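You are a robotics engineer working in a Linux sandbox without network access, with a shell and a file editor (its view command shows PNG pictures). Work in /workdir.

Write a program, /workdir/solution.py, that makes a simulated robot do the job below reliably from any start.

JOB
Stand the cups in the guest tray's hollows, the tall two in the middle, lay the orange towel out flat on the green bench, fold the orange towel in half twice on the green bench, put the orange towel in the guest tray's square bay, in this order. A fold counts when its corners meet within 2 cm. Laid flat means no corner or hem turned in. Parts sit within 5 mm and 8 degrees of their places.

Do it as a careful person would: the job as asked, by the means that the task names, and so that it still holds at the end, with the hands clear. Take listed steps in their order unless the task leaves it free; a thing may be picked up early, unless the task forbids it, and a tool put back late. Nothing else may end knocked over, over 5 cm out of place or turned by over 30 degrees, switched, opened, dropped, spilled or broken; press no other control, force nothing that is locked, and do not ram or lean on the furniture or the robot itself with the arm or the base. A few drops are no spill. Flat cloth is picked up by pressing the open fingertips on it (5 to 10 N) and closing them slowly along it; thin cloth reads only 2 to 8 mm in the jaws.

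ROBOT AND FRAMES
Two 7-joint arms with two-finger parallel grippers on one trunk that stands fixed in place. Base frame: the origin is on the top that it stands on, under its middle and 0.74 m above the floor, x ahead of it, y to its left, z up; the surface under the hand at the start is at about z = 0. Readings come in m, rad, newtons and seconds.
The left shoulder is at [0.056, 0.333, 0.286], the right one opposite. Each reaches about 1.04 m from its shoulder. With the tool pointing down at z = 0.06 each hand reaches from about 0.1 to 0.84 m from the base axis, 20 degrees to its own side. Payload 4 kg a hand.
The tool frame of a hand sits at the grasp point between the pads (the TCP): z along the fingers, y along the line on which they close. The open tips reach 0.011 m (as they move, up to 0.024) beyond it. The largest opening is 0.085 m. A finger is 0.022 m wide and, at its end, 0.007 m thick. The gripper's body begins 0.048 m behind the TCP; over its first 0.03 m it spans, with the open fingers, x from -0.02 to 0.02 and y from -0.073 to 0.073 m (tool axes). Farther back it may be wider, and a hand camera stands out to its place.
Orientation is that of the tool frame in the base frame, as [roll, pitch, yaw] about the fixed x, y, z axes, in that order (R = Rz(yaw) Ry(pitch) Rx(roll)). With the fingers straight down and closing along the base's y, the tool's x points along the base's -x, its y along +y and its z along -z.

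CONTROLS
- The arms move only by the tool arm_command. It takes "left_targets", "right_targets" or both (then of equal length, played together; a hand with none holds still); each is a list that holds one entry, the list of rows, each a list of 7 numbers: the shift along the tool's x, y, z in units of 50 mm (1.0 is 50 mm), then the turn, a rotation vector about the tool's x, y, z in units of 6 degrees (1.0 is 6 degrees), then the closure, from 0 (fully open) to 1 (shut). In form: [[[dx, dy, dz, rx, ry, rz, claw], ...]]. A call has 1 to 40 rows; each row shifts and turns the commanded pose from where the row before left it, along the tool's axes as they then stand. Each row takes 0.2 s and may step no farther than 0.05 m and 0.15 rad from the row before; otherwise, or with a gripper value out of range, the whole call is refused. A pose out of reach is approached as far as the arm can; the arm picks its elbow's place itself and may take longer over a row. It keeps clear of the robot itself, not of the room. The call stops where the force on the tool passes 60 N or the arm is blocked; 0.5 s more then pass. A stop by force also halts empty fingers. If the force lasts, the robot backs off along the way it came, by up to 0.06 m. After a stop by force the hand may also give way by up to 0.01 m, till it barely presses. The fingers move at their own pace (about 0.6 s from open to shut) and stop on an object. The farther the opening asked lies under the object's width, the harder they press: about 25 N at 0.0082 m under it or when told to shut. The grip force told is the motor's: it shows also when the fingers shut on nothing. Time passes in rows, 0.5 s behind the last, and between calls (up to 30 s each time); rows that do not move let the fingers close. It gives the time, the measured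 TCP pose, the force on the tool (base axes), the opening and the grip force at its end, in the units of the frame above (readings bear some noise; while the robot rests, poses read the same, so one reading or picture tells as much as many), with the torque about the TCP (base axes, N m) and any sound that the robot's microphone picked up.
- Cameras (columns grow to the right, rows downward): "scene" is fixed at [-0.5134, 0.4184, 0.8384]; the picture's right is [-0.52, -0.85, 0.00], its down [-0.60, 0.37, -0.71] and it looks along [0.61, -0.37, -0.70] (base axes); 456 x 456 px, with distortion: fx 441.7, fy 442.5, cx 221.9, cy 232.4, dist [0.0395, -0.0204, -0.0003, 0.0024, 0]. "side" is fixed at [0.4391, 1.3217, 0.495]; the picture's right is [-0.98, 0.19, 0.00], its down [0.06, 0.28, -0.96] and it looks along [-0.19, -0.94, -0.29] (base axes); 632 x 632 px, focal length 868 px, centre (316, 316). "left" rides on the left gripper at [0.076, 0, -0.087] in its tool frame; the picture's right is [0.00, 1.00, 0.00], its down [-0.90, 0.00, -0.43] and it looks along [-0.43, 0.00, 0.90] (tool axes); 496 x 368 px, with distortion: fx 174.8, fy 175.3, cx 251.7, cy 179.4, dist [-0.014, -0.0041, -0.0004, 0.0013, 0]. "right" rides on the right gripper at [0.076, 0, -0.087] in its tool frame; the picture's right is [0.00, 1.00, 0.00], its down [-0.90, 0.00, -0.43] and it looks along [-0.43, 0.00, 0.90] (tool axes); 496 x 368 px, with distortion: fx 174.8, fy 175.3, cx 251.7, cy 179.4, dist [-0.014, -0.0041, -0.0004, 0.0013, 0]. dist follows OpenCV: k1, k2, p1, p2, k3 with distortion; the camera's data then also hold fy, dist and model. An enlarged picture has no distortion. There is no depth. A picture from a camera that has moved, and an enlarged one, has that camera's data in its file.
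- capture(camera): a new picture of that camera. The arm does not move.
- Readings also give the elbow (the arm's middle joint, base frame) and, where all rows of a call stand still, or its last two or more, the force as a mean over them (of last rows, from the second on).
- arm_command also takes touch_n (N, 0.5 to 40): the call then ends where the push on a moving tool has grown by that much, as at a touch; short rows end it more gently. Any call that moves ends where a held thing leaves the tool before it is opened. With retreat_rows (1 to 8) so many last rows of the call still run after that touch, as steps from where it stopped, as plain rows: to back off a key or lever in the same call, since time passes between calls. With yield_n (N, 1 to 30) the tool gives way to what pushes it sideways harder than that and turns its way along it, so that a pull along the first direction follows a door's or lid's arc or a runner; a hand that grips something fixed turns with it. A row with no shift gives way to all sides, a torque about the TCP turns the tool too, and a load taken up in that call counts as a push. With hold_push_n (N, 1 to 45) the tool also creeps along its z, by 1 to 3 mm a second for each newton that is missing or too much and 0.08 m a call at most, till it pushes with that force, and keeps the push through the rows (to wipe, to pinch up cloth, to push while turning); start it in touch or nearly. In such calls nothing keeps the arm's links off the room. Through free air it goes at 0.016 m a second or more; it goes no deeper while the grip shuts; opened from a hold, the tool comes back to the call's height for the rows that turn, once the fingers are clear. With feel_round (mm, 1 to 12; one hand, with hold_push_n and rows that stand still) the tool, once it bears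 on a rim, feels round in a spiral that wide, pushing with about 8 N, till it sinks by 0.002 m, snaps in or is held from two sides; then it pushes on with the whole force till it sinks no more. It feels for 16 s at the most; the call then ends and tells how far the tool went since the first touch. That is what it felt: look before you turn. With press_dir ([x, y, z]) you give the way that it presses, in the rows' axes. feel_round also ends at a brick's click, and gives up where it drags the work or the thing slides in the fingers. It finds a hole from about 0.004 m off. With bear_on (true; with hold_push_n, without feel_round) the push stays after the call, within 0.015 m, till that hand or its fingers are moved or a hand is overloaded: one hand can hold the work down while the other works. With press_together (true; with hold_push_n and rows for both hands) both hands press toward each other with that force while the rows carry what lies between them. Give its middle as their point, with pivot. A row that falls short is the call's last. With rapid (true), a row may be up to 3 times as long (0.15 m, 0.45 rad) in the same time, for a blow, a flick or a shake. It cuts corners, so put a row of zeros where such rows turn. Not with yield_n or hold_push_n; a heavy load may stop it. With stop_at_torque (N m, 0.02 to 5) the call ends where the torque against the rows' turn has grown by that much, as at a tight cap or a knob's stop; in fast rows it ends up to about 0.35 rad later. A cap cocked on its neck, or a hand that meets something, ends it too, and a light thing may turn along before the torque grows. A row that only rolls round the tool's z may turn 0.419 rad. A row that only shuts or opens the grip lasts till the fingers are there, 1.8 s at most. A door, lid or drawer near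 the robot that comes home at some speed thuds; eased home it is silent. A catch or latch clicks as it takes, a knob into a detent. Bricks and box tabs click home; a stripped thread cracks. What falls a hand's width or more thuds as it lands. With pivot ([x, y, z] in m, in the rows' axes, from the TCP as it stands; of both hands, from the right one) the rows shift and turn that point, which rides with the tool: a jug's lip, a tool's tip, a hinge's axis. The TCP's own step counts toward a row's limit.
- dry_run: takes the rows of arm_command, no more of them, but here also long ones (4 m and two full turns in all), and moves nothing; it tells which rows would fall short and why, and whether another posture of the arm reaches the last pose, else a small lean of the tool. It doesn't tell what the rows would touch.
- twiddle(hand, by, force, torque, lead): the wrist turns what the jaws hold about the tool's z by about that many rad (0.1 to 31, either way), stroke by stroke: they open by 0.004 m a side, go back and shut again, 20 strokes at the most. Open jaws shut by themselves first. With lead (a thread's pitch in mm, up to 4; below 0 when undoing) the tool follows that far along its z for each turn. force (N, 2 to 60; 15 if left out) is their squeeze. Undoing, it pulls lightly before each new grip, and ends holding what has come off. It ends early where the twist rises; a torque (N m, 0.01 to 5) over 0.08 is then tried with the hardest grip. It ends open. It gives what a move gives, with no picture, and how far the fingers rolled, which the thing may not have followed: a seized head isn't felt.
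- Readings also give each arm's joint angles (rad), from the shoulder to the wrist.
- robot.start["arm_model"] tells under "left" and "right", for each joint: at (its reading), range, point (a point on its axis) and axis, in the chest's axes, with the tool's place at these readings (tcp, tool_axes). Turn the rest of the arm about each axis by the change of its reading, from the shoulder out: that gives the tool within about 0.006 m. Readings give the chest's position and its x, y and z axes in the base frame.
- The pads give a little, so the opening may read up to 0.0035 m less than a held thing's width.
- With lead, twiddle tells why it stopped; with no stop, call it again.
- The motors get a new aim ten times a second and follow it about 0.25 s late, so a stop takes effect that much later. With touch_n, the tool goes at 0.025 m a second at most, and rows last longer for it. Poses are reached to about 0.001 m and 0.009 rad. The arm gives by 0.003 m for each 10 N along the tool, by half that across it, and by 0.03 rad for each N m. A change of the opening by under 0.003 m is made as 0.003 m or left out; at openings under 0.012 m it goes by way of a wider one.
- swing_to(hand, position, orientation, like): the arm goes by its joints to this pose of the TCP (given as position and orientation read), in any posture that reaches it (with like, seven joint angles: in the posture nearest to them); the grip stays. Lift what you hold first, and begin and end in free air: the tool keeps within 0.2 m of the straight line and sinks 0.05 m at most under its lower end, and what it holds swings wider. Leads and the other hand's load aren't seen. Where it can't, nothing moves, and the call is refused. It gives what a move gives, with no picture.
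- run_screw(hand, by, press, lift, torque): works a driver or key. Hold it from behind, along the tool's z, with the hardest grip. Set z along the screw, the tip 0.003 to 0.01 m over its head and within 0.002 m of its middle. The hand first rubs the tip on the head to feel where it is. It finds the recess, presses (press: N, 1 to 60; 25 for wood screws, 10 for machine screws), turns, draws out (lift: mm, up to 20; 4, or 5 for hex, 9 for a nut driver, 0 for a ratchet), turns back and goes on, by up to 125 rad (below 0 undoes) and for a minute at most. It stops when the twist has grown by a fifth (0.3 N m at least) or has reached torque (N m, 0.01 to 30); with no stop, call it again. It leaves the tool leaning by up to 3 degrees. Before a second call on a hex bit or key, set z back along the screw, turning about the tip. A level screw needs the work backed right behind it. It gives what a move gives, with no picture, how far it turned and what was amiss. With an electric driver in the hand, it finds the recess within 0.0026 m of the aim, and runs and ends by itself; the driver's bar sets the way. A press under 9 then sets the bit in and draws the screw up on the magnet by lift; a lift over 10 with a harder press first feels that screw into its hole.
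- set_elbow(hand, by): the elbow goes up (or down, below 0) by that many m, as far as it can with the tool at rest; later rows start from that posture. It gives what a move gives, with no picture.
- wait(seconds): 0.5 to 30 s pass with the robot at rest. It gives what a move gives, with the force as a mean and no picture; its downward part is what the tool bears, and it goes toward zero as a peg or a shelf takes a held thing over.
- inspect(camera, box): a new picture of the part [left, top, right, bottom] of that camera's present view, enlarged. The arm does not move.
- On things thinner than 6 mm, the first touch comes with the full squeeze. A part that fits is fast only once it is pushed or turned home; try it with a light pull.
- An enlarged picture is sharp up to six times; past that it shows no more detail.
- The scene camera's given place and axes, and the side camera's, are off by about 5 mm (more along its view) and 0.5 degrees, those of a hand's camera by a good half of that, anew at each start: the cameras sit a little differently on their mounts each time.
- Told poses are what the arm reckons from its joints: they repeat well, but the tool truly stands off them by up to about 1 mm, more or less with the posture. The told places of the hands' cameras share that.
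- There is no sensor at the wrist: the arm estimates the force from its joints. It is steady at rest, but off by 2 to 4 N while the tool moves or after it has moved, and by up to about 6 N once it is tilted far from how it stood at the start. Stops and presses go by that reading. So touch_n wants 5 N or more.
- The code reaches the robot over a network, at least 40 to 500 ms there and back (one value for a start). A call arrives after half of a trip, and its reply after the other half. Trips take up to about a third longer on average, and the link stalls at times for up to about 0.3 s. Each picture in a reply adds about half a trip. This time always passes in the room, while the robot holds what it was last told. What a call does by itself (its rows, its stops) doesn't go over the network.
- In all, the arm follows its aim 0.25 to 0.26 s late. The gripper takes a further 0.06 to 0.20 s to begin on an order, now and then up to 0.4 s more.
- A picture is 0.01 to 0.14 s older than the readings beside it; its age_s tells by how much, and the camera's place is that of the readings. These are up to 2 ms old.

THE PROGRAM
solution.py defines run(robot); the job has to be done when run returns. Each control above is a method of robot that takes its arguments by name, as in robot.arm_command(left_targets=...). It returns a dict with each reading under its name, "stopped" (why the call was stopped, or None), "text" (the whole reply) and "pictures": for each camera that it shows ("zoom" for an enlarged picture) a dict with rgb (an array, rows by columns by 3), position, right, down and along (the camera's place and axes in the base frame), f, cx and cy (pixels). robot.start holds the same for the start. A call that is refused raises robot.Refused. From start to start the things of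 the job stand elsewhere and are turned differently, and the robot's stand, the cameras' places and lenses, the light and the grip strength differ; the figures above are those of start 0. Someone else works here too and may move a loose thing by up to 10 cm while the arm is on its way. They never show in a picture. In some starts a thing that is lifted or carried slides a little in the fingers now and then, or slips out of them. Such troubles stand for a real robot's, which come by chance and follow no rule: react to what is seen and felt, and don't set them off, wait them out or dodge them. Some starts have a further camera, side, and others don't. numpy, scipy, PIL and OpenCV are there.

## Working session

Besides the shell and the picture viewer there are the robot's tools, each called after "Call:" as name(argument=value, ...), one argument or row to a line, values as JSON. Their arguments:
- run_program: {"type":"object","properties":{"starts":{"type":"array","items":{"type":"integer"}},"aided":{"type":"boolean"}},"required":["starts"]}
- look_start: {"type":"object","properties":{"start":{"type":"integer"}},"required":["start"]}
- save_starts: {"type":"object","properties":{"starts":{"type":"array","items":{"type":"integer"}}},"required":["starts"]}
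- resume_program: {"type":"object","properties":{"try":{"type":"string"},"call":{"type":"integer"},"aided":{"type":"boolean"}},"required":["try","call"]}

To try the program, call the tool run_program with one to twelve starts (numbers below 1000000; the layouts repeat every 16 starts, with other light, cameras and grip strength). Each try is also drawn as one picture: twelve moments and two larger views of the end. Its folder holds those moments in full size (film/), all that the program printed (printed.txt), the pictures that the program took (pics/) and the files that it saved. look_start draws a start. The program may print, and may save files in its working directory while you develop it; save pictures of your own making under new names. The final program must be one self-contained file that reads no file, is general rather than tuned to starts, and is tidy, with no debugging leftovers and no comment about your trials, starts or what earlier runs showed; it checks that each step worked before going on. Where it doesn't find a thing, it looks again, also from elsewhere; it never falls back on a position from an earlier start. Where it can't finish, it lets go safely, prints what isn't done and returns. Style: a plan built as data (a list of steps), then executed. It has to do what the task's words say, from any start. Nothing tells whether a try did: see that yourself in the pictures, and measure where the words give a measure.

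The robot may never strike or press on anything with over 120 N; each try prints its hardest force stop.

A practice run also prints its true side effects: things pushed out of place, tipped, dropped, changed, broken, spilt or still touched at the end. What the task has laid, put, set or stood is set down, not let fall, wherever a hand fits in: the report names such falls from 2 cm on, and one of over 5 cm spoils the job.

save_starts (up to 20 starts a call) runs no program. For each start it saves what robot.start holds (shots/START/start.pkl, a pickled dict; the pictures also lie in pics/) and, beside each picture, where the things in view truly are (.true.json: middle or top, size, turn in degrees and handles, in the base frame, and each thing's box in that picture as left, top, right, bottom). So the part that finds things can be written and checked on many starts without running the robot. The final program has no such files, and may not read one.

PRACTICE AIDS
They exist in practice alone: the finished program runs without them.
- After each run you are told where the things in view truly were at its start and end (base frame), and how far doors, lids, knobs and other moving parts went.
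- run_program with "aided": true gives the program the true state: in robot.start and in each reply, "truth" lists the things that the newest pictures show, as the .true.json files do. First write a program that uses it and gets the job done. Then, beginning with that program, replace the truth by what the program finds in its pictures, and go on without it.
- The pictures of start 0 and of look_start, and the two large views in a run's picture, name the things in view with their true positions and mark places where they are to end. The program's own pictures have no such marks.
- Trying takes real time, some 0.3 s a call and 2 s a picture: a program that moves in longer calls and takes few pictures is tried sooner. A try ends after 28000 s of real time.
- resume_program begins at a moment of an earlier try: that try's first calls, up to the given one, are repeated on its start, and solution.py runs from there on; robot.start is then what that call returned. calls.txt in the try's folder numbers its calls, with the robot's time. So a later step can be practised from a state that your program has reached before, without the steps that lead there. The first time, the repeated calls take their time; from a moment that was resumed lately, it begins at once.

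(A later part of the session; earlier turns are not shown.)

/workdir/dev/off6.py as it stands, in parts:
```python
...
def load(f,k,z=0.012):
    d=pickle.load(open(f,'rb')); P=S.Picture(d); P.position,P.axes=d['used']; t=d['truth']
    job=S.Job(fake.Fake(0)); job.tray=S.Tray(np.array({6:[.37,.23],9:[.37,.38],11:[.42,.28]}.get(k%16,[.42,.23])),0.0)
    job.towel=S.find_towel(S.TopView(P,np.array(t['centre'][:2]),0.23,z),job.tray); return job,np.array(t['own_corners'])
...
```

View /workdir/tmp/m.png

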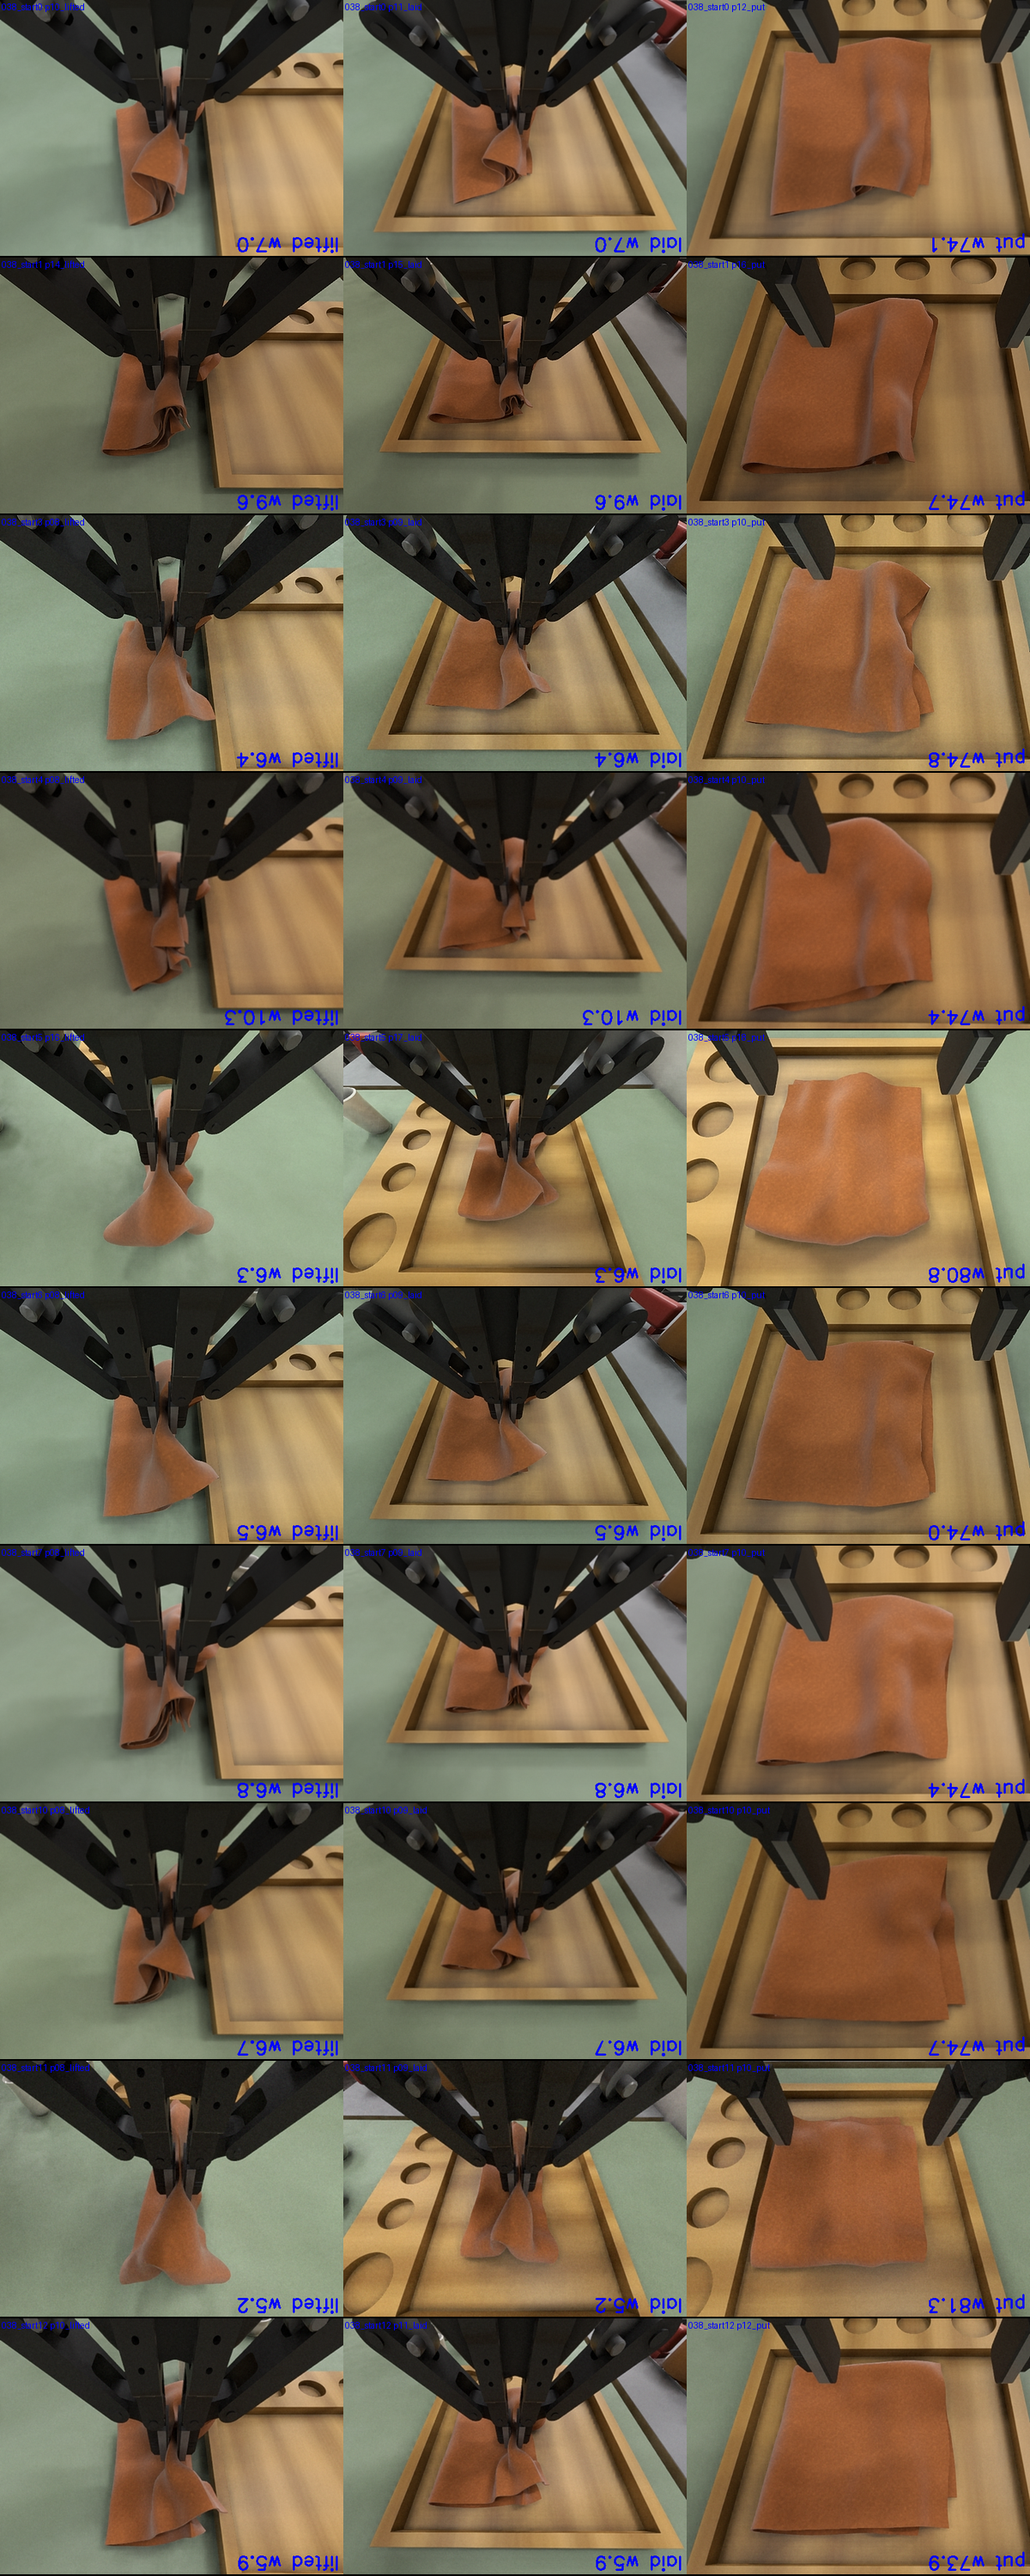

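```bash
cd /workdir && cat dev/devhead.py dev/devtail.py dev/xlib.py dev/x4.py dev/v.sh dev/mk3.sh dev/rs.py
```

```text
# ---- dev only
import os, time, pickle
def note(*a):
    with open('log.txt','a') as f: print(*[np.round(x,4).tolist() if isinstance(x,np.ndarray) else round(x,4) if isinstance(x,float) else x for x in a],file=f)
def note_reply(rig,control,r):
    if control in('capture','inspect'): return
    ex={k:v for k,v in r.items() if not k.startswith(('left_','right_','chest','left joints','right joints','stopped in')) and k not in('text','t','pictures','truth','stopped')}
    note('  t',r.get('t'),control[:3],*[f"| {h[0]} {np.round(r[h+'_position'],4).tolist()} F{r[h+'_force']} w{r[h+'_width']} g{r[h+'_gripper_force']} ez{r[h+'_elbow'][2]:.2f} q{np.round(r[h+'_joint angles'],1).tolist()}".replace(', ',',') for h in HANDS],str(r['stopped'] or '')[:90],str(ex or '')[:300])
def true_towel(rig):
    t=[t for t in rig.state.get('truth',[]) if t['name']=='orange towel']; return t[0] if t else None
def show(rig,tag=''):
    t=true_towel(rig)
    if t: note('TOWEL',tag,t['own_corners'],t['lies_open'],t['top_z'])
COUNT=[0]
def save_view(tag,view,marks=(),rig=None,lines=()):
    COUNT[0]+=1
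    im=np.ascontiguousarray(np.clip(view.rgb*view.seen[...,None],0,255).astype(np.uint8)[...,::-1])
    px=lambda p:tuple(int(round(v)) for v in ((np.asarray(p[:2])-view.origin)/view.cell)[::-1])
    for p in marks: cv2.circle(im,px(p),4,(255,255,255),1)
    for a,b in lines: cv2.line(im,px(a),px(b),(255,255,0),1)
    t=rig and true_towel(rig)
    if t:
        for p in t['own_corners']: cv2.circle(im,px(p),2,(255,0,0),-1)
    cv2.imwrite(f'v{COUNT[0]:02d}_{tag}.png',im)
    d=dict(view.picture.data); d['truth']=t; d['used']=(view.picture.position,view.picture.axes); d['origin']=view.origin; d['shape']=view.seen.shape
    pickle.dump(d,open(f'v{COUNT[0]:02d}_{tag}.pkl','wb'))
def keep(rig,tag,P):
    COUNT[0]+=1; d=dict(P.data); d['truth']=rig.state.get('truth'); d['pose']=rig.pose['left'].__dict__.copy(); d['mount']=rig.mount; pickle.dump(d,open(f'k{COUNT[0]:02d}_{tag}.pkl','wb'))
def things(rig,tag):
    note('CUPS',tag,[(t['name'][0],t['centre'],t['tilt']) for t in rig.state.get('truth',[]) if 'cup' in t['name'] or t['name']=='guest tray'])
def gaps(rig,tag,way=np.array([0,1.])):
    t=true_towel(rig)
    if t: C=np.array(t['own_corners']); note('GAPS',tag,'along',np.round(1000*C[:,:2]@way).astype(int),'across',np.round(1000*C[:,:2]@leftward(way)).astype(int),t['lies_open'],t['top_z'],'z',np.round(1000*C[:,2]).astype(int))
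def seen_towel(job):
    o,rig=job.towel,job.rig; tag=['s','fold1','fold2'][job.folds] if not job.tray.covers(o.centre,0) else 'bay'; t=true_towel(rig)
    show(rig,tag); save_view(tag,o.view,o.line[o.tips()],rig)
    if tag=='s': note('AREA',o.area,o.sides,o.bluntness,t and t['lies_open'])
    else: gaps(rig,{'fold1':'1','fold2':'2'}.get(tag,tag)); note('SIZE',np.round(1000*np.linalg.norm(o.quad-np.roll(o.quad,1,0),axis=1)).astype(int),np.round(1000*o.lacks).astype(int))
    if tag=='bay': note('BAY',np.round(1000*(o.quad.mean(0)-job.tray.bay)).astype(int),t and np.round(1000*(np.array(t['centre'][:2])-job.tray.bay)).astype(int),round(np.degrees(wrap(bearing(o.quad[0]-o.quad[1]+o.quad[3]-o.quad[2]),np.pi/2))))
def seen_plan(job,edge,ways):
    G=together(ways,0); o=job.towel; note('EDGE',edge.clean,min(job.rig.gap(*q) for q in zip(ways['left'],ways['right'])),G); save_view('plan',o.view,[p.xy for p in G.values()],job.rig,[[o.line[i] for i in edge.ends.values()]])
try: KK=int(os.getcwd().split('start')[-1])
except Exception: KK=0
def side_snap(rig,tag):
    if 'snap' in globals() and tag!='stroked':
        p=rig.pose['left']; snap(rig,tag,at_height(p.xy,min(p.z,0.09) if tag!='free' else 0.01),0.06,'left')
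_run=run
def run(robot):
    try: _run(robot)
    except Exception:
        import traceback; note(traceback.format_exc()); print('failed')

# ---- experiment helpers
def snap(rig,tag,look,half,cam='right'):
    position,axes=rig.measured(cam); lens=rig.lens
    pts=look+half*np.array(list(product((-1,1),(-1,1),(-0.5,0.5))))
    seen=(pts-position-axes@CAMERA_PLACE)@axes@CAMERA_AXES
    px=[lens['cx'],lens['cy']]+lens['f']*seen[:,:2]/np.maximum(seen[:,2:],0.02)
    size=np.array(lens['rgb'].shape[1::-1]); low=np.clip(px.min(0),0,size-40); high=np.clip(px.max(0),low+40,size)
    d=rig.call('inspect',camera=cam,box=[int(v) for v in (*low,*high)])['pictures']['zoom']
    COUNT[0]+=1; im=np.ascontiguousarray(np.asarray(d['rgb'])[...,::-1]); cv2.putText(im,f'{tag} w{1000*rig.width("left"):.1f}',(5,25),0,0.9,(255,0,0),2); cv2.imwrite(f'p{COUNT[0]:02d}_{tag}.png',im)
def quick_job(robot,tray=(0.42,0.23)):
    job=Job(robot); job.tray=Tray(np.array(tray),0.0)
    for t in robot.start.get('truth',[]):
        if t['name']=='guest tray': job.tray=Tray(np.array(t['centre'][:2]),0.0)
    job.rig.lens=job.rig.picture().data
    return job

def run(robot):
    job=quick_job(robot); rig=job.rig; recover(rig)
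    for i,step in enumerate(PLAN[1:]):
        ok=carry_out(job,replace(step,tries=min(step.tries,7)),i>0)
        note('DONE' if ok else 'DONE not')
        if not ok and not (i==1 and job.folds==1 or i==2 and job.folds==2): return
#!/bin/bash
# v.sh LIB "python body of run(robot)"
cd /workdir; { echo; echo "def run(robot):"; echo "$2" | sed 's/^/    /'; } > tmp/body.py; dev/mk3.sh dev/xlib.py $1 tmp/body.py >/dev/null
#!/bin/bash
cd /workdir; dev/mk.sh src/[2-6]*.py "$@" dev/devtail.py; python3 -m pyflakes solution.py 2>/dev/null
"""rs.py N W runs...: summary and snaps of resumed runs"""
import sys,glob,re,ast,numpy as np
from PIL import Image,ImageDraw
n,w=int(sys.argv[1]),int(sys.argv[2]); h=w*3//4; ds=[d for r in sys.argv[3:] for d in sorted(glob.glob(f'/workdir/runs/{r}*'),key=lambda d:int(d.split('start')[1]))]
rows=[]
for d in ds:
    out=[d.split('/')[-1]]
    for l in open(d+'/log.txt'):
        m=re.match(r'GAPS (\S+) along (\[.*?\]) across (\[.*?\]) (\S+) (\S+) z (\[.*?\])',l)
        if m:
            C=np.array([ast.literal_eval(m[2]),ast.literal_eval(m[3]),ast.literal_eval(m[6])]).T; D=np.linalg.norm(C[:,None]-C,axis=-1)
            out.append(f"{m[1]}={np.sort(D,axis=1)[:,1].max() if D.max()>150 else D.max():.0f}(z{float(m[5])*1e3:.0f})")
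            if m[1] in('2','bay'): o=np.argsort(C[:,2]); out.append(' '.join(','.join(str(v) for v in (C[i]-C[o[0]])*[1,-1,1]) for i in o[1:]).join('[]'))
        if l.startswith('W '): v=l.split(); out.append(f'w{1e3*float(v[2]):.1f}g{float(v[3]):.0f}')
        if l.startswith(('TROUBLE','VAR','BAY')) or 'Error' in l: out.append(l.strip())
        if l.startswith('HELD'): out.append('H'+'/'.join(str(round(1e3*x,1)) for x in ast.literal_eval(l[5:])))
    print(*out)
    fs=sorted(glob.glob(d+'/p??_*.png')); rows+=[fs[i:i+n] for i in range(0,len(fs),n)]
if n:
  W=Image.new('RGB',(n*w,h*max(len(rows),1)))
  for r,fs in enumerate(rows):
    for i,f in enumerate(fs):
        im=Image.open(f).convert('RGB'); im=im.rotate(180) if '_s-' not in f else im; im.thumbnail((w,h),Image.LANCZOS); ImageDraw.Draw(im).text((2,2),f.split('/')[-2]+' '+f.split('/')[-1][:-4],fill=(0,0,255)); W.paste(im,(w*i,h*r))
  W.save('/workdir/tmp/m.png')
```

```bash
cd /workdir && for k in 0 1 3 4 5 6 7 10 11 12; do echo "== $k"; grep -E "^(GAPS|VAR|HELD)" runs/038_start$k/log.txt | tail -12; done
```

```text
== 0
GAPS 1 along [60, -217, -215, 59] across [-481, -481, -488, -483] 0.51 0.016 z [1, 2, 5, 3]
VAR 0 0 0
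HELD [0.0039, 0.0047]
GAPS up along [72, 39, 34, 66] across [-473, -482, -489, -478] 0.09 0.153 z [5, 16, 20, 16]
GAPS laid along [-31, -52, -59, -42] across [-480, -487, -493, -484] 0.22 0.042 z [6, 2, 1, 6]
GAPS free along [-31, -52, -59, -42] across [-480, -487, -493, -484] 0.27 0.029 z [5, 2, 1, 6]
GAPS 2 along [-31, -52, -59, -42] across [-480, -487, -493, -484] 0.27 0.029 z [5, 2, 1, 6]
HELD [0.0086]
GAPS pinched along [-95, -109, -110, -101] across [-480, -480, -485, -483] 0.18 0.037 z [1, 9, 5, 7]
GAPS lifted along [77, 73, 71, 77] across [-503, -503, -506, -505] 0.15 0.08 z [32, 45, 40, 43]
GAPS laid along [240, 228, 229, 233] across [-504, -504, -508, -507] 0.18 0.048 z [7, 16, 12, 14]
GAPS bay along [271, 253, 252, 259] across [-507, -507, -511, -515] 0.24 0.04 z [7, 8, 8, 7]
== 1
GAPS 1 along [-227, 39, 54, -222] across [-464, -489, -472, -464] 0.51 0.015 z [3, 3, 1, 2]
VAR 1 0 1
HELD [0.0033, 0.0041]
GAPS up along [43, 59, 59, 44] across [-493, -489, -474, -484] 0.08 0.151 z [19, 22, 1, 17]
GAPS laid along [-59, -45, -26, -51] across [-495, -493, -480, -484] 0.23 0.039 z [1, 5, 1, 1]
GAPS free along [-59, -47, -27, -51] across [-494, -489, -476, -483] 0.28 0.03 z [1, 5, 1, 1]
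GAPS 2 along [-59, -47, -27, -51] across [-494, -489, -476, -483] 0.28 0.03 z [1, 5, 1, 1]
HELD [0.0096]
GAPS pinched along [-102, -98, -92, -105] across [-486, -488, -472, -479] 0.2 0.038 z [6, 12, 1, 4]
GAPS lifted along [79, 81, 80, 75] across [-513, -515, -502, -506] 0.18 0.082 z [47, 56, 32, 48]
GAPS laid along [234, 243, 232, 230] across [-515, -513, -507, -507] 0.2 0.049 z [12, 25, 7, 14]
GAPS bay along [241, 260, 254, 240] across [-516, -517, -508, -508] 0.24 0.041 z [9, 17, 7, 7]
== 3
GAPS 1 along [59, -218, -220, 50] across [-482, -482, -487, -482] 0.51 0.012 z [1, 1, 2, 7]
VAR 1 1 0
HELD [0.0044, 0.004]
GAPS up along [2, -24, -29, 10] across [-500, -489, -497, -499] 0.09 0.155 z [16, 15, 20, 35]
GAPS laid along [-43, -51, -59, -58] across [-504, -492, -500, -505] 0.22 0.043 z [2, 2, 1, 8]
GAPS free along [-42, -51, -59, -59] across [-503, -492, -499, -507] 0.27 0.021 z [2, 2, 1, 7]
GAPS 2 along [-42, -51, -59, -59] across [-503, -492, -499, -507] 0.27 0.021 z [2, 2, 1, 7]
HELD [0.0064]
GAPS pinched along [-91, -108, -100, -93] across [-491, -481, -475, -491] 0.18 0.047 z [7, 10, 1, 25]
GAPS lifted along [100, 82, 85, 95] across [-508, -499, -496, -513] 0.15 0.086 z [49, 53, 38, 66]
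GAPS laid along [254, 236, 239, 251] across [-509, -500, -497, -511] 0.19 0.056 z [17, 21, 7, 36]
GAPS bay along [276, 257, 255, 264] across [-512, -502, -493, -522] 0.24 0.039 z [7, 7, 7, 13]
== 4
GAPS 1 along [56, -221, -211, 63] across [-482, -468, -504, -480] 0.53 0.016 z [1, 1, 4, 7]
VAR 0 0 1
HELD [0.0043, 0.004]
GAPS up along [54, 38, 35, 63] across [-484, -463, -519, -489] 0.08 0.156 z [14, 7, 32, 18]
GAPS laid along [-39, -38, -70, -39] across [-487, -461, -519, -496] 0.24 0.045 z [1, 1, 5, 5]
GAPS free along [-39, -38, -70, -46] across [-488, -461, -519, -501] 0.29 0.027 z [1, 1, 5, 5]
GAPS 2 along [-39, -38, -70, -46] across [-488, -461, -519, -501] 0.29 0.027 z [1, 1, 5, 5]
HELD [0.0103]
GAPS pinched along [-100, -96, -108, -108] across [-486, -463, -510, -497] 0.23 0.031 z [1, 1, 1, 3]
GAPS lifted along [85, 79, 85, 80] across [-500, -478, -523, -512] 0.18 0.075 z [27, 24, 36, 35]
GAPS laid along [247, 211, 239, 239] across [-499, -480, -523, -511] 0.22 0.042 z [7, 7, 7, 7]
GAPS bay along [274, 218, 255, 275] across [-497, -480, -516, -513] 0.26 0.036 z [7, 7, 7, 7]
== 5
GAPS 1 along [62, 57, -210, -216] across [-380, -376, -374, -380] 0.49 0.017 z [1, 1, 2, 1]
VAR 1 0 2
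HELD [0.0044, 0.0036]
GAPS up along [53, 55, 26, 44] across [-376, -366, -365, -372] 0.07 0.154 z [3, 17, 27, 21]
GAPS laid along [-27, -38, -59, -54] across [-376, -368, -364, -373] 0.23 0.041 z [1, 3, 2, 2]
GAPS free along [-27, -39, -58, -54] across [-376, -367, -364, -373] 0.28 0.021 z [1, 3, 2, 2]
GAPS 2 along [-27, -39, -58, -54] across [-376, -367, -364, -373] 0.28 0.021 z [1, 3, 2, 2]
HELD [0.0063]
GAPS pinched along [-32, -45, -59, -57] across [-393, -387, -383, -393] 0.19 0.039 z [1, 5, 3, 2]
GAPS lifted along [-35, -44, -63, -59] across [-420, -413, -430, -424] 0.12 0.093 z [21, 25, 7, 20]
GAPS laid along [304, 291, 267, 279] across [-409, -405, -456, -412] 0.16 0.051 z [7, 10, 7, 7]
GAPS bay along [307, 298, 265, 283] across [-390, -385, -439, -389] 0.25 0.033 z [7, 11, 7, 7]
== 6
GAPS 1 along [56, -219, -225, 50] across [-463, -457, -463, -463] 0.5 0.015 z [1, 1, 1, 4]
VAR 0 1 0
HELD [0.0036, 0.0092]
GAPS up along [5, -19, -32, 5] across [-465, -457, -474, -479] 0.07 0.155 z [6, 4, 15, 27]
GAPS laid along [-34, -46, -54, -50] across [-470, -461, -475, -481] 0.22 0.043 z [3, 6, 3, 9]
GAPS free along [-33, -46, -54, -49] across [-470, -461, -475, -481] 0.27 0.024 z [2, 5, 2, 9]
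GAPS 2 along [-33, -46, -54, -49] across [-470, -461, -475, -481] 0.27 0.024 z [2, 5, 2, 9]
HELD [0.0065]
GAPS pinched along [-84, -97, -92, -82] across [-459, -457, -471, -459] 0.19 0.037 z [1, 8, 4, 8]
GAPS lifted along [97, 90, 90, 107] across [-451, -446, -461, -450] 0.16 0.079 z [36, 45, 38, 55]
GAPS laid along [251, 238, 241, 258] across [-449, -449, -463, -449] 0.2 0.047 z [7, 15, 9, 22]
GAPS bay along [281, 267, 259, 276] across [-465, -454, -468, -468] 0.27 0.029 z [7, 7, 7, 9]
== 7
GAPS 1 along [71, -206, -212, 61] across [-474, -483, -488, -477] 0.52 0.016 z [1, 1, 9, 3]
VAR 1 1 1
HELD [0.004, 0.0116]
GAPS up along [-2, -25, -41, 1] across [-478, -486, -490, -488] 0.08 0.153 z [2, 17, 19, 17]
GAPS laid along [-28, -50, -52, -38] across [-481, -489, -493, -488] 0.23 0.04 z [2, 2, 1, 5]
GAPS free along [-28, -50, -52, -38] across [-481, -489, -493, -488] 0.27 0.016 z [2, 2, 1, 5]
GAPS 2 along [-28, -50, -52, -38] across [-481, -489, -493, -488] 0.27 0.016 z [2, 2, 1, 5]
HELD [0.0068]
GAPS pinched along [-104, -115, -118, -103] across [-495, -492, -493, -492] 0.2 0.039 z [1, 7, 4, 7]
GAPS lifted along [78, 72, 67, 82] across [-520, -515, -516, -516] 0.16 0.083 z [39, 49, 44, 42]
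GAPS laid along [233, 225, 220, 235] across [-519, -516, -516, -517] 0.2 0.05 z [7, 16, 11, 13]
GAPS bay along [275, 245, 236, 280] across [-518, -515, -513, -518] 0.26 0.037 z [7, 9, 7, 8]
== 10
GAPS 1 along [55, -219, -219, 56] across [-483, -484, -486, -483] 0.52 0.014 z [5, 1, 5, 7]
VAR 0 1 1
HELD [0.006, 0.012]
GAPS up along [-6, -30, -39, 9] across [-487, -495, -494, -492] 0.08 0.152 z [4, 15, 19, 17]
GAPS laid along [-31, -43, -58, -35] across [-486, -491, -497, -491] 0.23 0.041 z [6, 1, 3, 7]
GAPS free along [-37, -43, -59, -54] across [-491, -492, -497, -502] 0.27 0.026 z [8, 1, 2, 4]
GAPS 2 along [-37, -43, -59, -54] across [-491, -492, -497, -502] 0.27 0.026 z [8, 1, 2, 4]
HELD [0.0067]
GAPS pinched along [-99, -104, -110, -102] across [-487, -490, -492, -497] 0.18 0.039 z [6, 1, 1, 9]
GAPS lifted along [81, 73, 71, 86] across [-511, -512, -513, -518] 0.16 0.084 z [39, 38, 39, 55]
GAPS laid along [238, 230, 227, 238] across [-509, -511, -512, -517] 0.18 0.051 z [9, 7, 7, 22]
GAPS bay along [299, 286, 273, 286] across [-512, -513, -517, -523] 0.26 0.035 z [10, 7, 7, 10]
== 11
GAPS 1 along [115, -162, -164, 107] across [-479, -482, -486, -485] 0.51 0.014 z [1, 1, 5, 3]
VAR 1 1 2
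HELD [0.0044, 0.0044]
GAPS up along [46, 22, 9, 49] across [-487, -490, -500, -494] 0.08 0.152 z [1, 16, 26, 16]
GAPS laid along [24, 1, -11, 11] across [-488, -487, -499, -495] 0.24 0.041 z [1, 1, 2, 4]
GAPS free along [24, 2, -11, 11] across [-488, -487, -499, -495] 0.28 0.028 z [1, 1, 2, 3]
GAPS 2 along [24, 2, -11, 11] across [-488, -487, -499, -495] 0.28 0.028 z [1, 1, 2, 3]
HELD [0.0052]
GAPS pinched along [20, 0, -12, 3] across [-458, -455, -468, -467] 0.18 0.041 z [2, 1, 2, 5]
GAPS lifted along [20, -1, -11, 6] across [-445, -436, -437, -449] 0.12 0.098 z [44, 38, 24, 38]
GAPS laid along [358, 337, 327, 342] across [-475, -472, -479, -486] 0.16 0.055 z [7, 7, 7, 7]
GAPS bay along [359, 339, 331, 344] across [-498, -495, -468, -511] 0.27 0.031 z [8, 7, 7, 10]
== 12
GAPS 1 along [71, -204, -212, 58] across [-467, -477, -482, -486] 0.52 0.015 z [1, 1, 5, 3]
VAR 0 0 0
HELD [0.0033, 0.0035]
GAPS up along [67, 57, 47, 66] across [-463, -482, -500, -482] 0.08 0.154 z [6, 16, 28, 19]
GAPS laid along [-32, -47, -62, -43] across [-460, -478, -497, -481] 0.24 0.042 z [4, 2, 1, 5]
GAPS free along [-31, -47, -62, -47] across [-461, -478, -498, -485] 0.28 0.022 z [4, 2, 1, 3]
GAPS 2 along [-31, -47, -62, -47] across [-461, -478, -498, -485] 0.28 0.022 z [4, 2, 1, 3]
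HELD [0.0059]
GAPS pinched along [-89, -100, -90, -92] across [-463, -476, -485, -477] 0.2 0.036 z [1, 6, 1, 10]
GAPS lifted along [93, 87, 92, 104] across [-496, -506, -514, -504] 0.17 0.077 z [34, 45, 33, 52]
GAPS laid along [249, 237, 250, 256] across [-496, -507, -515, -503] 0.21 0.046 z [7, 14, 7, 19]
GAPS bay along [290, 274, 260, 283] across [-498, -511, -524, -520] 0.28 0.028 z [7, 7, 7, 7]
```

```bash
cd /workdir && python3 dev/rs.py 0 400 029 030 031 032 033 034 035 2>&1 | cut -c1-420; ls runs | sed 's/_start.*//' | sort | uniq -c | tr '\n' ' '
```

```text
029_start0 H3.5/0.0 H2.3/3.5 H2.3/2.3 H2.0 H2.0 H2.3/2.3
Traceback (most recent call last):
  File "/workdir/dev/rs.py", line 18, in <module>
    fs=sorted(glob.glob(d+'/p??_*.png')); rows+=[fs[i:i+n] for i in range(0,len(fs),n)]
                                                                    ~~~~~^^^^^^^^^^^^^
ValueError: range() arg 3 must not be zero
      1 002       1 003       4 004       6 005       1 006      12 007       1 008       1 009      12 010      12 011      12 012       1 013       1 014      12 015       1 016      12 017      12 018      12 019       1 020       1 021      12 022       1 023      12 024      12 025       1 026       1 027      12 028      12 029      12 030       1 031       1 032       1 033       1 034       1 035       1 036       1 037      12 038 
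```

```bash
cd /workdir && sed -i 's/rows+=\[fs\[i:i+n\] for i in range(0,len(fs),n)\]/rows+=[fs[i:i+n] for i in range(0,len(fs),n)] if n else []/' dev/rs.py && python3 dev/rs.py 0 400 028 029 030 2>&1 | sed -E 's/( H[0-9.]+\/[0-9.]+)+//' | cut -c1-420
```

```text
028_start0 VAR 0
028_start1 VAR 1 H2.2
028_start2 VAR 2
028_start3 VAR 0
028_start4 VAR 1
028_start5 VAR 2 H2.3
028_start7 VAR 1
028_start8 VAR 2
028_start10 VAR 1
028_start12 VAR 0
028_start13 VAR 1
028_start14 VAR 2
029_start0 H2.0 H2.0 H2.3/2.3
029_start1 1=8(z16) H3.3 VAR 36r l 0.5 3.3 x=58(z82) H1.9 VAR 50r r 0.5 1.9 x=36(z63) 1=6(z19) H3.7 VAR 66r l 0.25 3.7 x=9(z87) H0.0 VAR 24r r 0.25 0.0 x=9(z30) 1=9(z30) H15.2 VAR 50light l 0.75 15.2 x=7(z77) H0.0 VAR 36 r 0.75 0.0 x=6(z29) 1=9(z28)
029_start4 1=9(z12) H1.9 VAR 24r l 0.5 1.9 x=40(z71) H2.4 VAR 50light r 0.5 2.4 x=25(z83) 1=13(z13) H4.0 VAR 36 l 0.25 4.0 x=12(z77) H0.0 VAR 36r r 0.25 0.0 x=9(z19) 1=11(z19) H13.2 VAR 50r l 0.75 13.2 x=11(z63) H4.0 VAR 66r r 0.75 4.0 x=6(z79) 1=10(z18)
029_start5 1=5(z16) H3.2 VAR 50light l 0.5 3.2 x=10(z82) H0.0 VAR 36 r 0.5 0.0 x=16(z18) 1=16(z18) H2.1 VAR 36r l 0.25 2.1 x=44(z60) H1.7 VAR 50r r 0.25 1.7 x=79(z71) 1=14(z22) H4.8 VAR 66r l 0.75 4.8 x=31(z76) H0.0 VAR 24r r 0.75 0.0 x=83(z41) 1=83(z41)
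029_start6 H1.2 H2.4/2.0 1=6(z13) H9.5 VAR 36 l 0.5 9.5 x=50(z75) H1.2 VAR 36r r 0.5 1.2 x=42(z60) 1=9(z12) H4.1 VAR 50r l 0.25 4.1 x=8(z78) H2.0 VAR 66r r 0.25 2.0 x=72(z68) 1=20(z17) H12.8 VAR 24r l 0.75 12.8 x=67(z61) H2.4 VAR 50light r 0.75 2.4 x=50(z75) 1=56(z29)
029_start7 H2.4 H2.0/2.4 1=13(z15) H3.2 VAR 36r l 0.5 3.2 x=26(z78) H0.0 VAR 50r r 0.5 0.0 x=15(z17) 1=16(z17) H0.0 VAR 66r l 0.25 0.0 x=16(z29) H0.0 VAR 24r r 0.25 0.0 x=22(z26) 1=22(z26) H2.8 VAR 50light l 0.75 2.8 x=22(z66) H0.0 VAR 36 r 0.75 0.0 x=23(z29) 1=22(z27)
029_start8 1=9(z14) H3.1 VAR 50r l 0.5 3.1 x=9(z80) H2.3 VAR 66r r 0.5 2.3 x=44(z71) 1=9(z19) H0.0 VAR 24r l 0.25 0.0 x=8(z15) H4.3 VAR 50light r 0.25 4.3 x=35(z86) 1=16(z16) H4.7 VAR 36 l 0.75 4.7 x=12(z72) H1.2 VAR 36r r 0.75 1.2 x=7(z60) 1=3(z12)
029_start11 1=9(z15) H3.2 VAR 50light l 0.5 3.2 x=12(z78) H0.0 VAR 36 r 0.5 0.0 x=9(z18) 1=9(z18) H0.0 VAR 36r l 0.25 0.0 x=8(z27) H1.2 VAR 50r r 0.25 1.2 x=50(z59) 1=10(z24) H15.6 VAR 66r l 0.75 15.6 x=9(z81) H0.0 VAR 24r r 0.75 0.0 x=9(z36) 1=9(z36)
029_start12 1=8(z12) H4.4 VAR 36 l 0.5 4.4 x=30(z79) H0.0 VAR 36r r 0.5 0.0 x=11(z16) 1=12(z16) H4.0 VAR 50r l 0.25 4.0 x=13(z79) H2.0 VAR 66r r 0.25 2.0 x=6(z57) 1=7(z19) H8.8 VAR 24r l 0.75 8.8 x=6(z70) H5.5 VAR 50light r 0.75 5.5 x=19(z68) 1=7(z17)
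029_start13 1=31(z14) H3.3 VAR 36r l 0.5 3.3 x=32(z82) H1.5 VAR 50r r 0.5 1.5 x=66(z63) 1=34(z22) H4.1 VAR 66r l 0.25 4.1 x=41(z90) H0.0 VAR 24r r 0.25 0.0 x=35(z29) 1=35(z29) H3.7 VAR 50light l 0.75 3.7 x=39(z71) H0.0 VAR 36 r 0.75 0.0 x=34(z27) 1=35(z27)
029_start14 1=10(z15) H3.9 VAR 50r l 0.5 3.9 x=18(z79) H2.1 VAR 66r r 0.5 2.1 x=69(z67) 1=13(z19) H0.0 VAR 24r l 0.25 0.0 x=12(z16) H4.5 VAR 50light r 0.25 4.5 x=13(z70) 1=9(z14) H3.6 VAR 36 l 0.75 3.6 x=7(z72) H0.0 VAR 36r r 0.75 0.0 x=6(z13) 1=8(z12)
029_start15 H1.6 H2.4/2.4 1=12(z12) H4.0 VAR 66r l 0.5 4.0 x=12(z82) H0.0 VAR 24r r 0.5 0.0 x=12(z27) 1=12(z27) H30.4 VAR 50light l 0.25 30.4 x=10(z83) H0.0 VAR 36 r 0.25 0.0 x=12(z33) 1=11(z32) H25.3 VAR 36r l 0.75 25.3 x=14(z65) H1.9 VAR 50r r 0.75 1.9 x=62(z70) 1=15(z37)
030_start0 VAR  1.0 H2.3/2.3 1=9(z14) H4.3 up=10(z97) laid=86(z40) free=23(z23) 2=11(z19) [7,-3,1 2,-3,9 4,-1,10] VAR bite 0.036 H7.4 2=19(z26) [7,-3,2 6,-1,10 15,1,12] VAR bite 0.046 H8.6 2=26(z29) [5,-2,1 7,0,11 22,2,13] VAR bite 0.03 H5.5 pinched=28(z72) laid=30(z50) bay=30(z30) [3,-1,1 29,0,8 15,2,13] BAY [7, 13] [1, 15] 6
030_start1 VAR flip 1.0 H2.2/2.2 1=11(z16) H9.2 1=15(z16)
030_start2 VAR  -1.0 H2.4/2.4 1=10(z14) H2.8 up=29(z98) laid=70(z44) free=21(z32) 2=21(z33) [-2,6,4 6,1,7 14,-6,11] VAR bite 0.046 H8.0 2=24(z35) [-2,6,4 5,1,7 17,-7,9] VAR bite 0.03 H3.2 pinched=36(z69) laid=38(z48) bay=39(z39) [0,6,4 20,5,6 38,3,9] BAY [-3, 0] [-2, 6] -1
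030_start3 VAR flip 1.0 H2.0/2.0 1=9(z15) H7.6 1=15(z17)
030_start4 VAR  -1.0 H1.9/1.9 1=15(z14) H3.2 up=14(z95) laid=89(z40) free=30(z42) 2=15(z22) [2,5,6 -6,0,9 -3,-5,14] VAR bite 0.03 H8.9 2=16(z21) [2,6,6 -5,0,10 10,5,11] VAR bite 0.056 H4.3 pinched=17(z75) laid=22(z54) bay=22(z31) [6,5,8 19,2,10 1,-2,11] BAY [3, -14] [7, -12] 4
030_start5 VAR flip 1.0 H2.3/2.3 1=11(z15) H8.4 1=25(z16)
030_start6 VAR  1.0 H2.4/2.4 1=17(z17) H5.6 1=16(z19)
030_start7 VAR flip 1.0 H2.4/2.4 1=17(z15) H8.8 1=29(z22)
030_start8 VAR  -1.0 H2.3/2.3 1=8(z12) H3.1 up=36(z108) laid=83(z53) free=70(z30) 2=24(z17) [1,4,1 -21,-6,3 -9,1,8] VAR bite 0.046 H10.5 2=28(z24) [2,4,1 -19,-5,7 7,4,9] VAR bite 0.03 H9.0 2=32(z24) [4,3,1 15,7,9 -15,-5,9] VAR bite 0.056 H3.1 pinched=45(z70) laid=52(z46) bay=52(z31) [3,3,2 36,16,8 -8,-11,11] BAY [-5, -13] [-2, -11] -1
030_start9
030_start10 VAR  -1.0 H2.5/2.5 1=12(z14) H3.2 up=12(z93) laid=84(z40) free=19(z26) 2=14(z19) [-3,1,6 -3,-3,11 -2,-4,13] VAR bite 0.03 H3.2 pinched=17(z62) laid=21(z40) bay=20(z28) [-2,1,6 16,4,11 0,-3,13] BAY [3, 2] [5, -1] 3
030_start11 VAR flip 1.0 H2.3/2.3 1=12(z15) H2.9 up=28(z99) laid=80(z44) free=75(z35) 2=49(z33) [5,-10,2 1,-13,7 37,3,32] VAR bite 0.03 H3.2 pinched=50(z60) laid=47(z39) bay=48(z36) [5,-11,2 4,-13,4 38,0,29] BAY [8, 2] [6, 3] 5
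```

```bash
cd /workdir && for k in 4 10 3 7; do echo "== $k"; grep -E "^(GAPS|VAR|HELD|SIZE)" runs/030_start$k/log.txt | tail -16; done; cat runs/038_start0/printed.txt | head; cat dev/fk4.py | head -40; python3 - <<'E'
import json
d=json.load(open('/workdir/shots/0/pics/'+sorted(__import__('os').listdir('/workdir/shots/0/pics'))[0])) if 0 else None
import glob
f=sorted(glob.glob('/workdir/shots/0/**/*.true.json',recursive=True))[0]
print(f); print(open(f).read()[:2500])
E
```

```text
== 4
HELD [0.0032]
GAPS up along [-16, -212, -208, -10] across [-464, -483, -488, -459] 0.37 0.095 z [75, 1, 14, 83]
GAPS laid along [-130, -212, -207, -130] across [-461, -483, -488, -467] 0.27 0.04 z [17, 2, 15, 32]
GAPS free along [-192, -212, -209, -214] across [-474, -483, -489, -479] 0.27 0.042 z [21, 1, 12, 21]
GAPS 2 along [-217, -214, -212, -220] across [-478, -483, -488, -483] 0.26 0.022 z [15, 1, 7, 10]
SIZE [141, 138, 132, 138] [3, 1, 3, 3]
VAR bite 0.03
HELD [0.0089]
GAPS 2 along [-216, -226, -224, -231] across [-485, -480, -486, -480] 0.26 0.021 z [12, 1, 7, 11]
SIZE [139, 140, 135, 136] [2, 4, 0, 4]
VAR bite 0.056
HELD [0.0043]
GAPS pinched along [-200, -213, -211, -217] across [-487, -484, -490, -483] 0.19 0.075 z [11, 1, 8, 12]
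GAPS laid along [171, 152, 158, 153] across [-528, -526, -531, -524] 0.22 0.054 z [17, 7, 15, 18]
GAPS bay along [171, 152, 158, 153] across [-528, -526, -531, -524] 0.26 0.031 z [17, 7, 15, 18]
SIZE [138, 138, 141, 142] [3, 4, 5, 2]
== 10
VAR  -1.0
HELD [0.0025, 0.0025]
GAPS 1 along [56, -218, -221, 50] across [-485, -484, -483, -487] 0.52 0.014 z [1, 1, 13, 5]
SIZE [278, 136, 273, 136] [1, 2, 4, 1]
HELD [0.0032]
GAPS up along [-19, -213, -217, -13] across [-470, -485, -483, -469] 0.37 0.093 z [74, 1, 10, 84]
GAPS laid along [-139, -214, -217, -135] across [-477, -485, -483, -475] 0.25 0.04 z [18, 1, 12, 28]
GAPS free along [-203, -214, -218, -214] across [-481, -485, -484, -478] 0.26 0.026 z [16, 1, 10, 19]
GAPS 2 along [-218, -216, -219, -219] across [-481, -485, -486, -482] 0.27 0.019 z [14, 1, 7, 12]
SIZE [136, 139, 135, 137] [2, 1, 3, 2]
VAR bite 0.03
HELD [0.0032]
GAPS pinched along [-180, -192, -196, -194] across [-490, -486, -487, -483] 0.22 0.062 z [13, 1, 7, 14]
GAPS laid along [181, 164, 162, 165] across [-527, -523, -524, -520] 0.23 0.04 z [18, 7, 13, 20]
GAPS bay along [180, 164, 162, 164] across [-527, -523, -524, -520] 0.25 0.028 z [18, 7, 13, 20]
SIZE [137, 138, 144, 137] [2, 1, 6, 1]
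== 3
HELD [0.0096, 0.002]
HELD [0.0024, 0.0024]
VAR flip 1.0
HELD [0.002, 0.002]
GAPS 1 along [58, -216, -218, 56] across [-371, -372, -380, -380] 0.51 0.015 z [2, 1, 1, 1]
SIZE [279, 140, 274, 139] [7, 1, 2, 3]
HELD [0.0076]
GAPS 1 along [50, -217, -218, 43] across [-376, -372, -380, -389] 0.49 0.017 z [1, 2, 2, 1]
SIZE [142, 251, 138, 281] [1, 5, 1, 7]
== 7
HELD [0.004, 0.0]
HELD [0.0036, 0.0024]
HELD [0.002, 0.002]
VAR flip 1.0
HELD [0.0024, 0.0024]
GAPS 1 along [63, -209, -218, 60] across [-372, -372, -386, -379] 0.51 0.015 z [5, 4, 1, 1]
SIZE [140, 282, 141, 275] [4, 10, 2, 1]
HELD [0.0088]
GAPS 1 along [56, -206, -214, 46] across [-376, -372, -384, -400] 0.5 0.022 z [14, 6, 1, 1]
SIZE [145, 244, 143, 283] [1, 9, 1, 9]
import sys,os; sys.path[:0]=['/workdir','/workdir/dev']
import solution as S,fake,numpy as np
rig=S.Rig(fake.Fake(5))
for W in ([0.36,-0.09],[0.43,-0.09],[0.5,-0.09],[0.43,0.0]):
 for far in('left','right'):
  for lean in(-0.07,-0.12,-0.16):
   out=[]
   for y,z in((0,0),(-0.14,0.13),(0.06,0.01)):
    near=S.OTHER[far]; P={far:S.Pose(np.array(W)+[0.05,y],z,np.pi*S.SIDE[far],0.05,lean),near:S.Pose(np.array(W)+[-0.05,y],z,0,0.05,lean)}
    a,b=rig.arm_balls('left',P['left']),rig.arm_balls('right',P['right']); D=np.linalg.norm(a[:,None,:3]-b[:,:3],axis=-1)-a[:,3:]-b[:,3]
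    out.append((round(D.min(),3),tuple(int(i) for i in np.unravel_index(D.argmin(),D.shape)),[bool(rig.reaches(h,P[h])) for h in S.HANDS],round((P[far].balls[:,0]+P[far].balls[:,3]).max(),2)))
   print(W,far,lean,*[f'{float(o[0])} {o[1]} {"" if all(o[2]) else o[2]} x{o[3]};' for o in out])
/workdir/shots/0/pics/000_left.true.json
{"time_s": 0.0, "things": [{"name": "low tasting cup", "centre": [0.213, 0.237, 0.014], "size": [0.048, 0.048, 0.028], "yaw": -147.0, "tilt": 0, "foot_top_z": [0.0, 0.028], "box": [165, -37, 204, 5]}, {"name": "tall aroma cup", "centre": [0.025, 0.18, 0.025], "size": [0.036, 0.036, 0.05], "yaw": -79.0, "tilt": 0, "foot_top_z": [0.0, 0.05]}, {"name": "tall aroma cup", "centre": [0.1, 0.132, 0.025], "size": [0.036, 0.036, 0.05], "yaw": 3.0, "tilt": 0, "foot_top_z": [0.0, 0.05]}, {"name": "low tasting cup", "centre": [0.183, 0.085, 0.014], "size": [0.048, 0.048, 0.028], "yaw": -44.0, "tilt": 0, "foot_top_z": [0.0, 0.028], "box": [59, -30, 94, -14]}, {"name": "orange towel", "centre": [0.408, -0.195, 0.019], "corners": [[0.329, -0.248, 0.001], [0.371, -0.287, 0.018], [0.531, -0.185, 0.01], [0.412, -0.095, 0.037]], "top_z": 0.061, "own_corners": [[0.423, -0.109, 0.002], [0.378, -0.175, 0.001], [0.329, -0.248, 0.001], [0.531, -0.185, 0.01]], "lies_open": 0.24, "box": [-23, 107, 34, 187]}, {"name": "green bench", "top": [0.345, -0.195, 0.0], "size": [1.18, 0.78], "yaw": -90.0}, {"name": "guest tray's square bay", "top": [0.452, 0.23, 0.006], "size": [0.22, 0.18], "yaw": -90.0}, {"name": "guest tray", "centre": [0.42, 0.23, 0.009], "size": [0.244, 0.264, 0.018], "yaw": -90.0, "tilt": 0, "foot_top_z": [0.0, 0.018], "box": [109, 46, 269, 198]}, {"name": "red tape gun", "centre": [0.254, 0.552, 0.029], "size": [0.307, 0.125, 0.058], "yaw": 5.0, "tilt": 0,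 "foot_top_z": [0.0, 0.058], "handles": [[0.162, 0.527, 0.029]], "box": [344, -36, 474, 136]}]}
```

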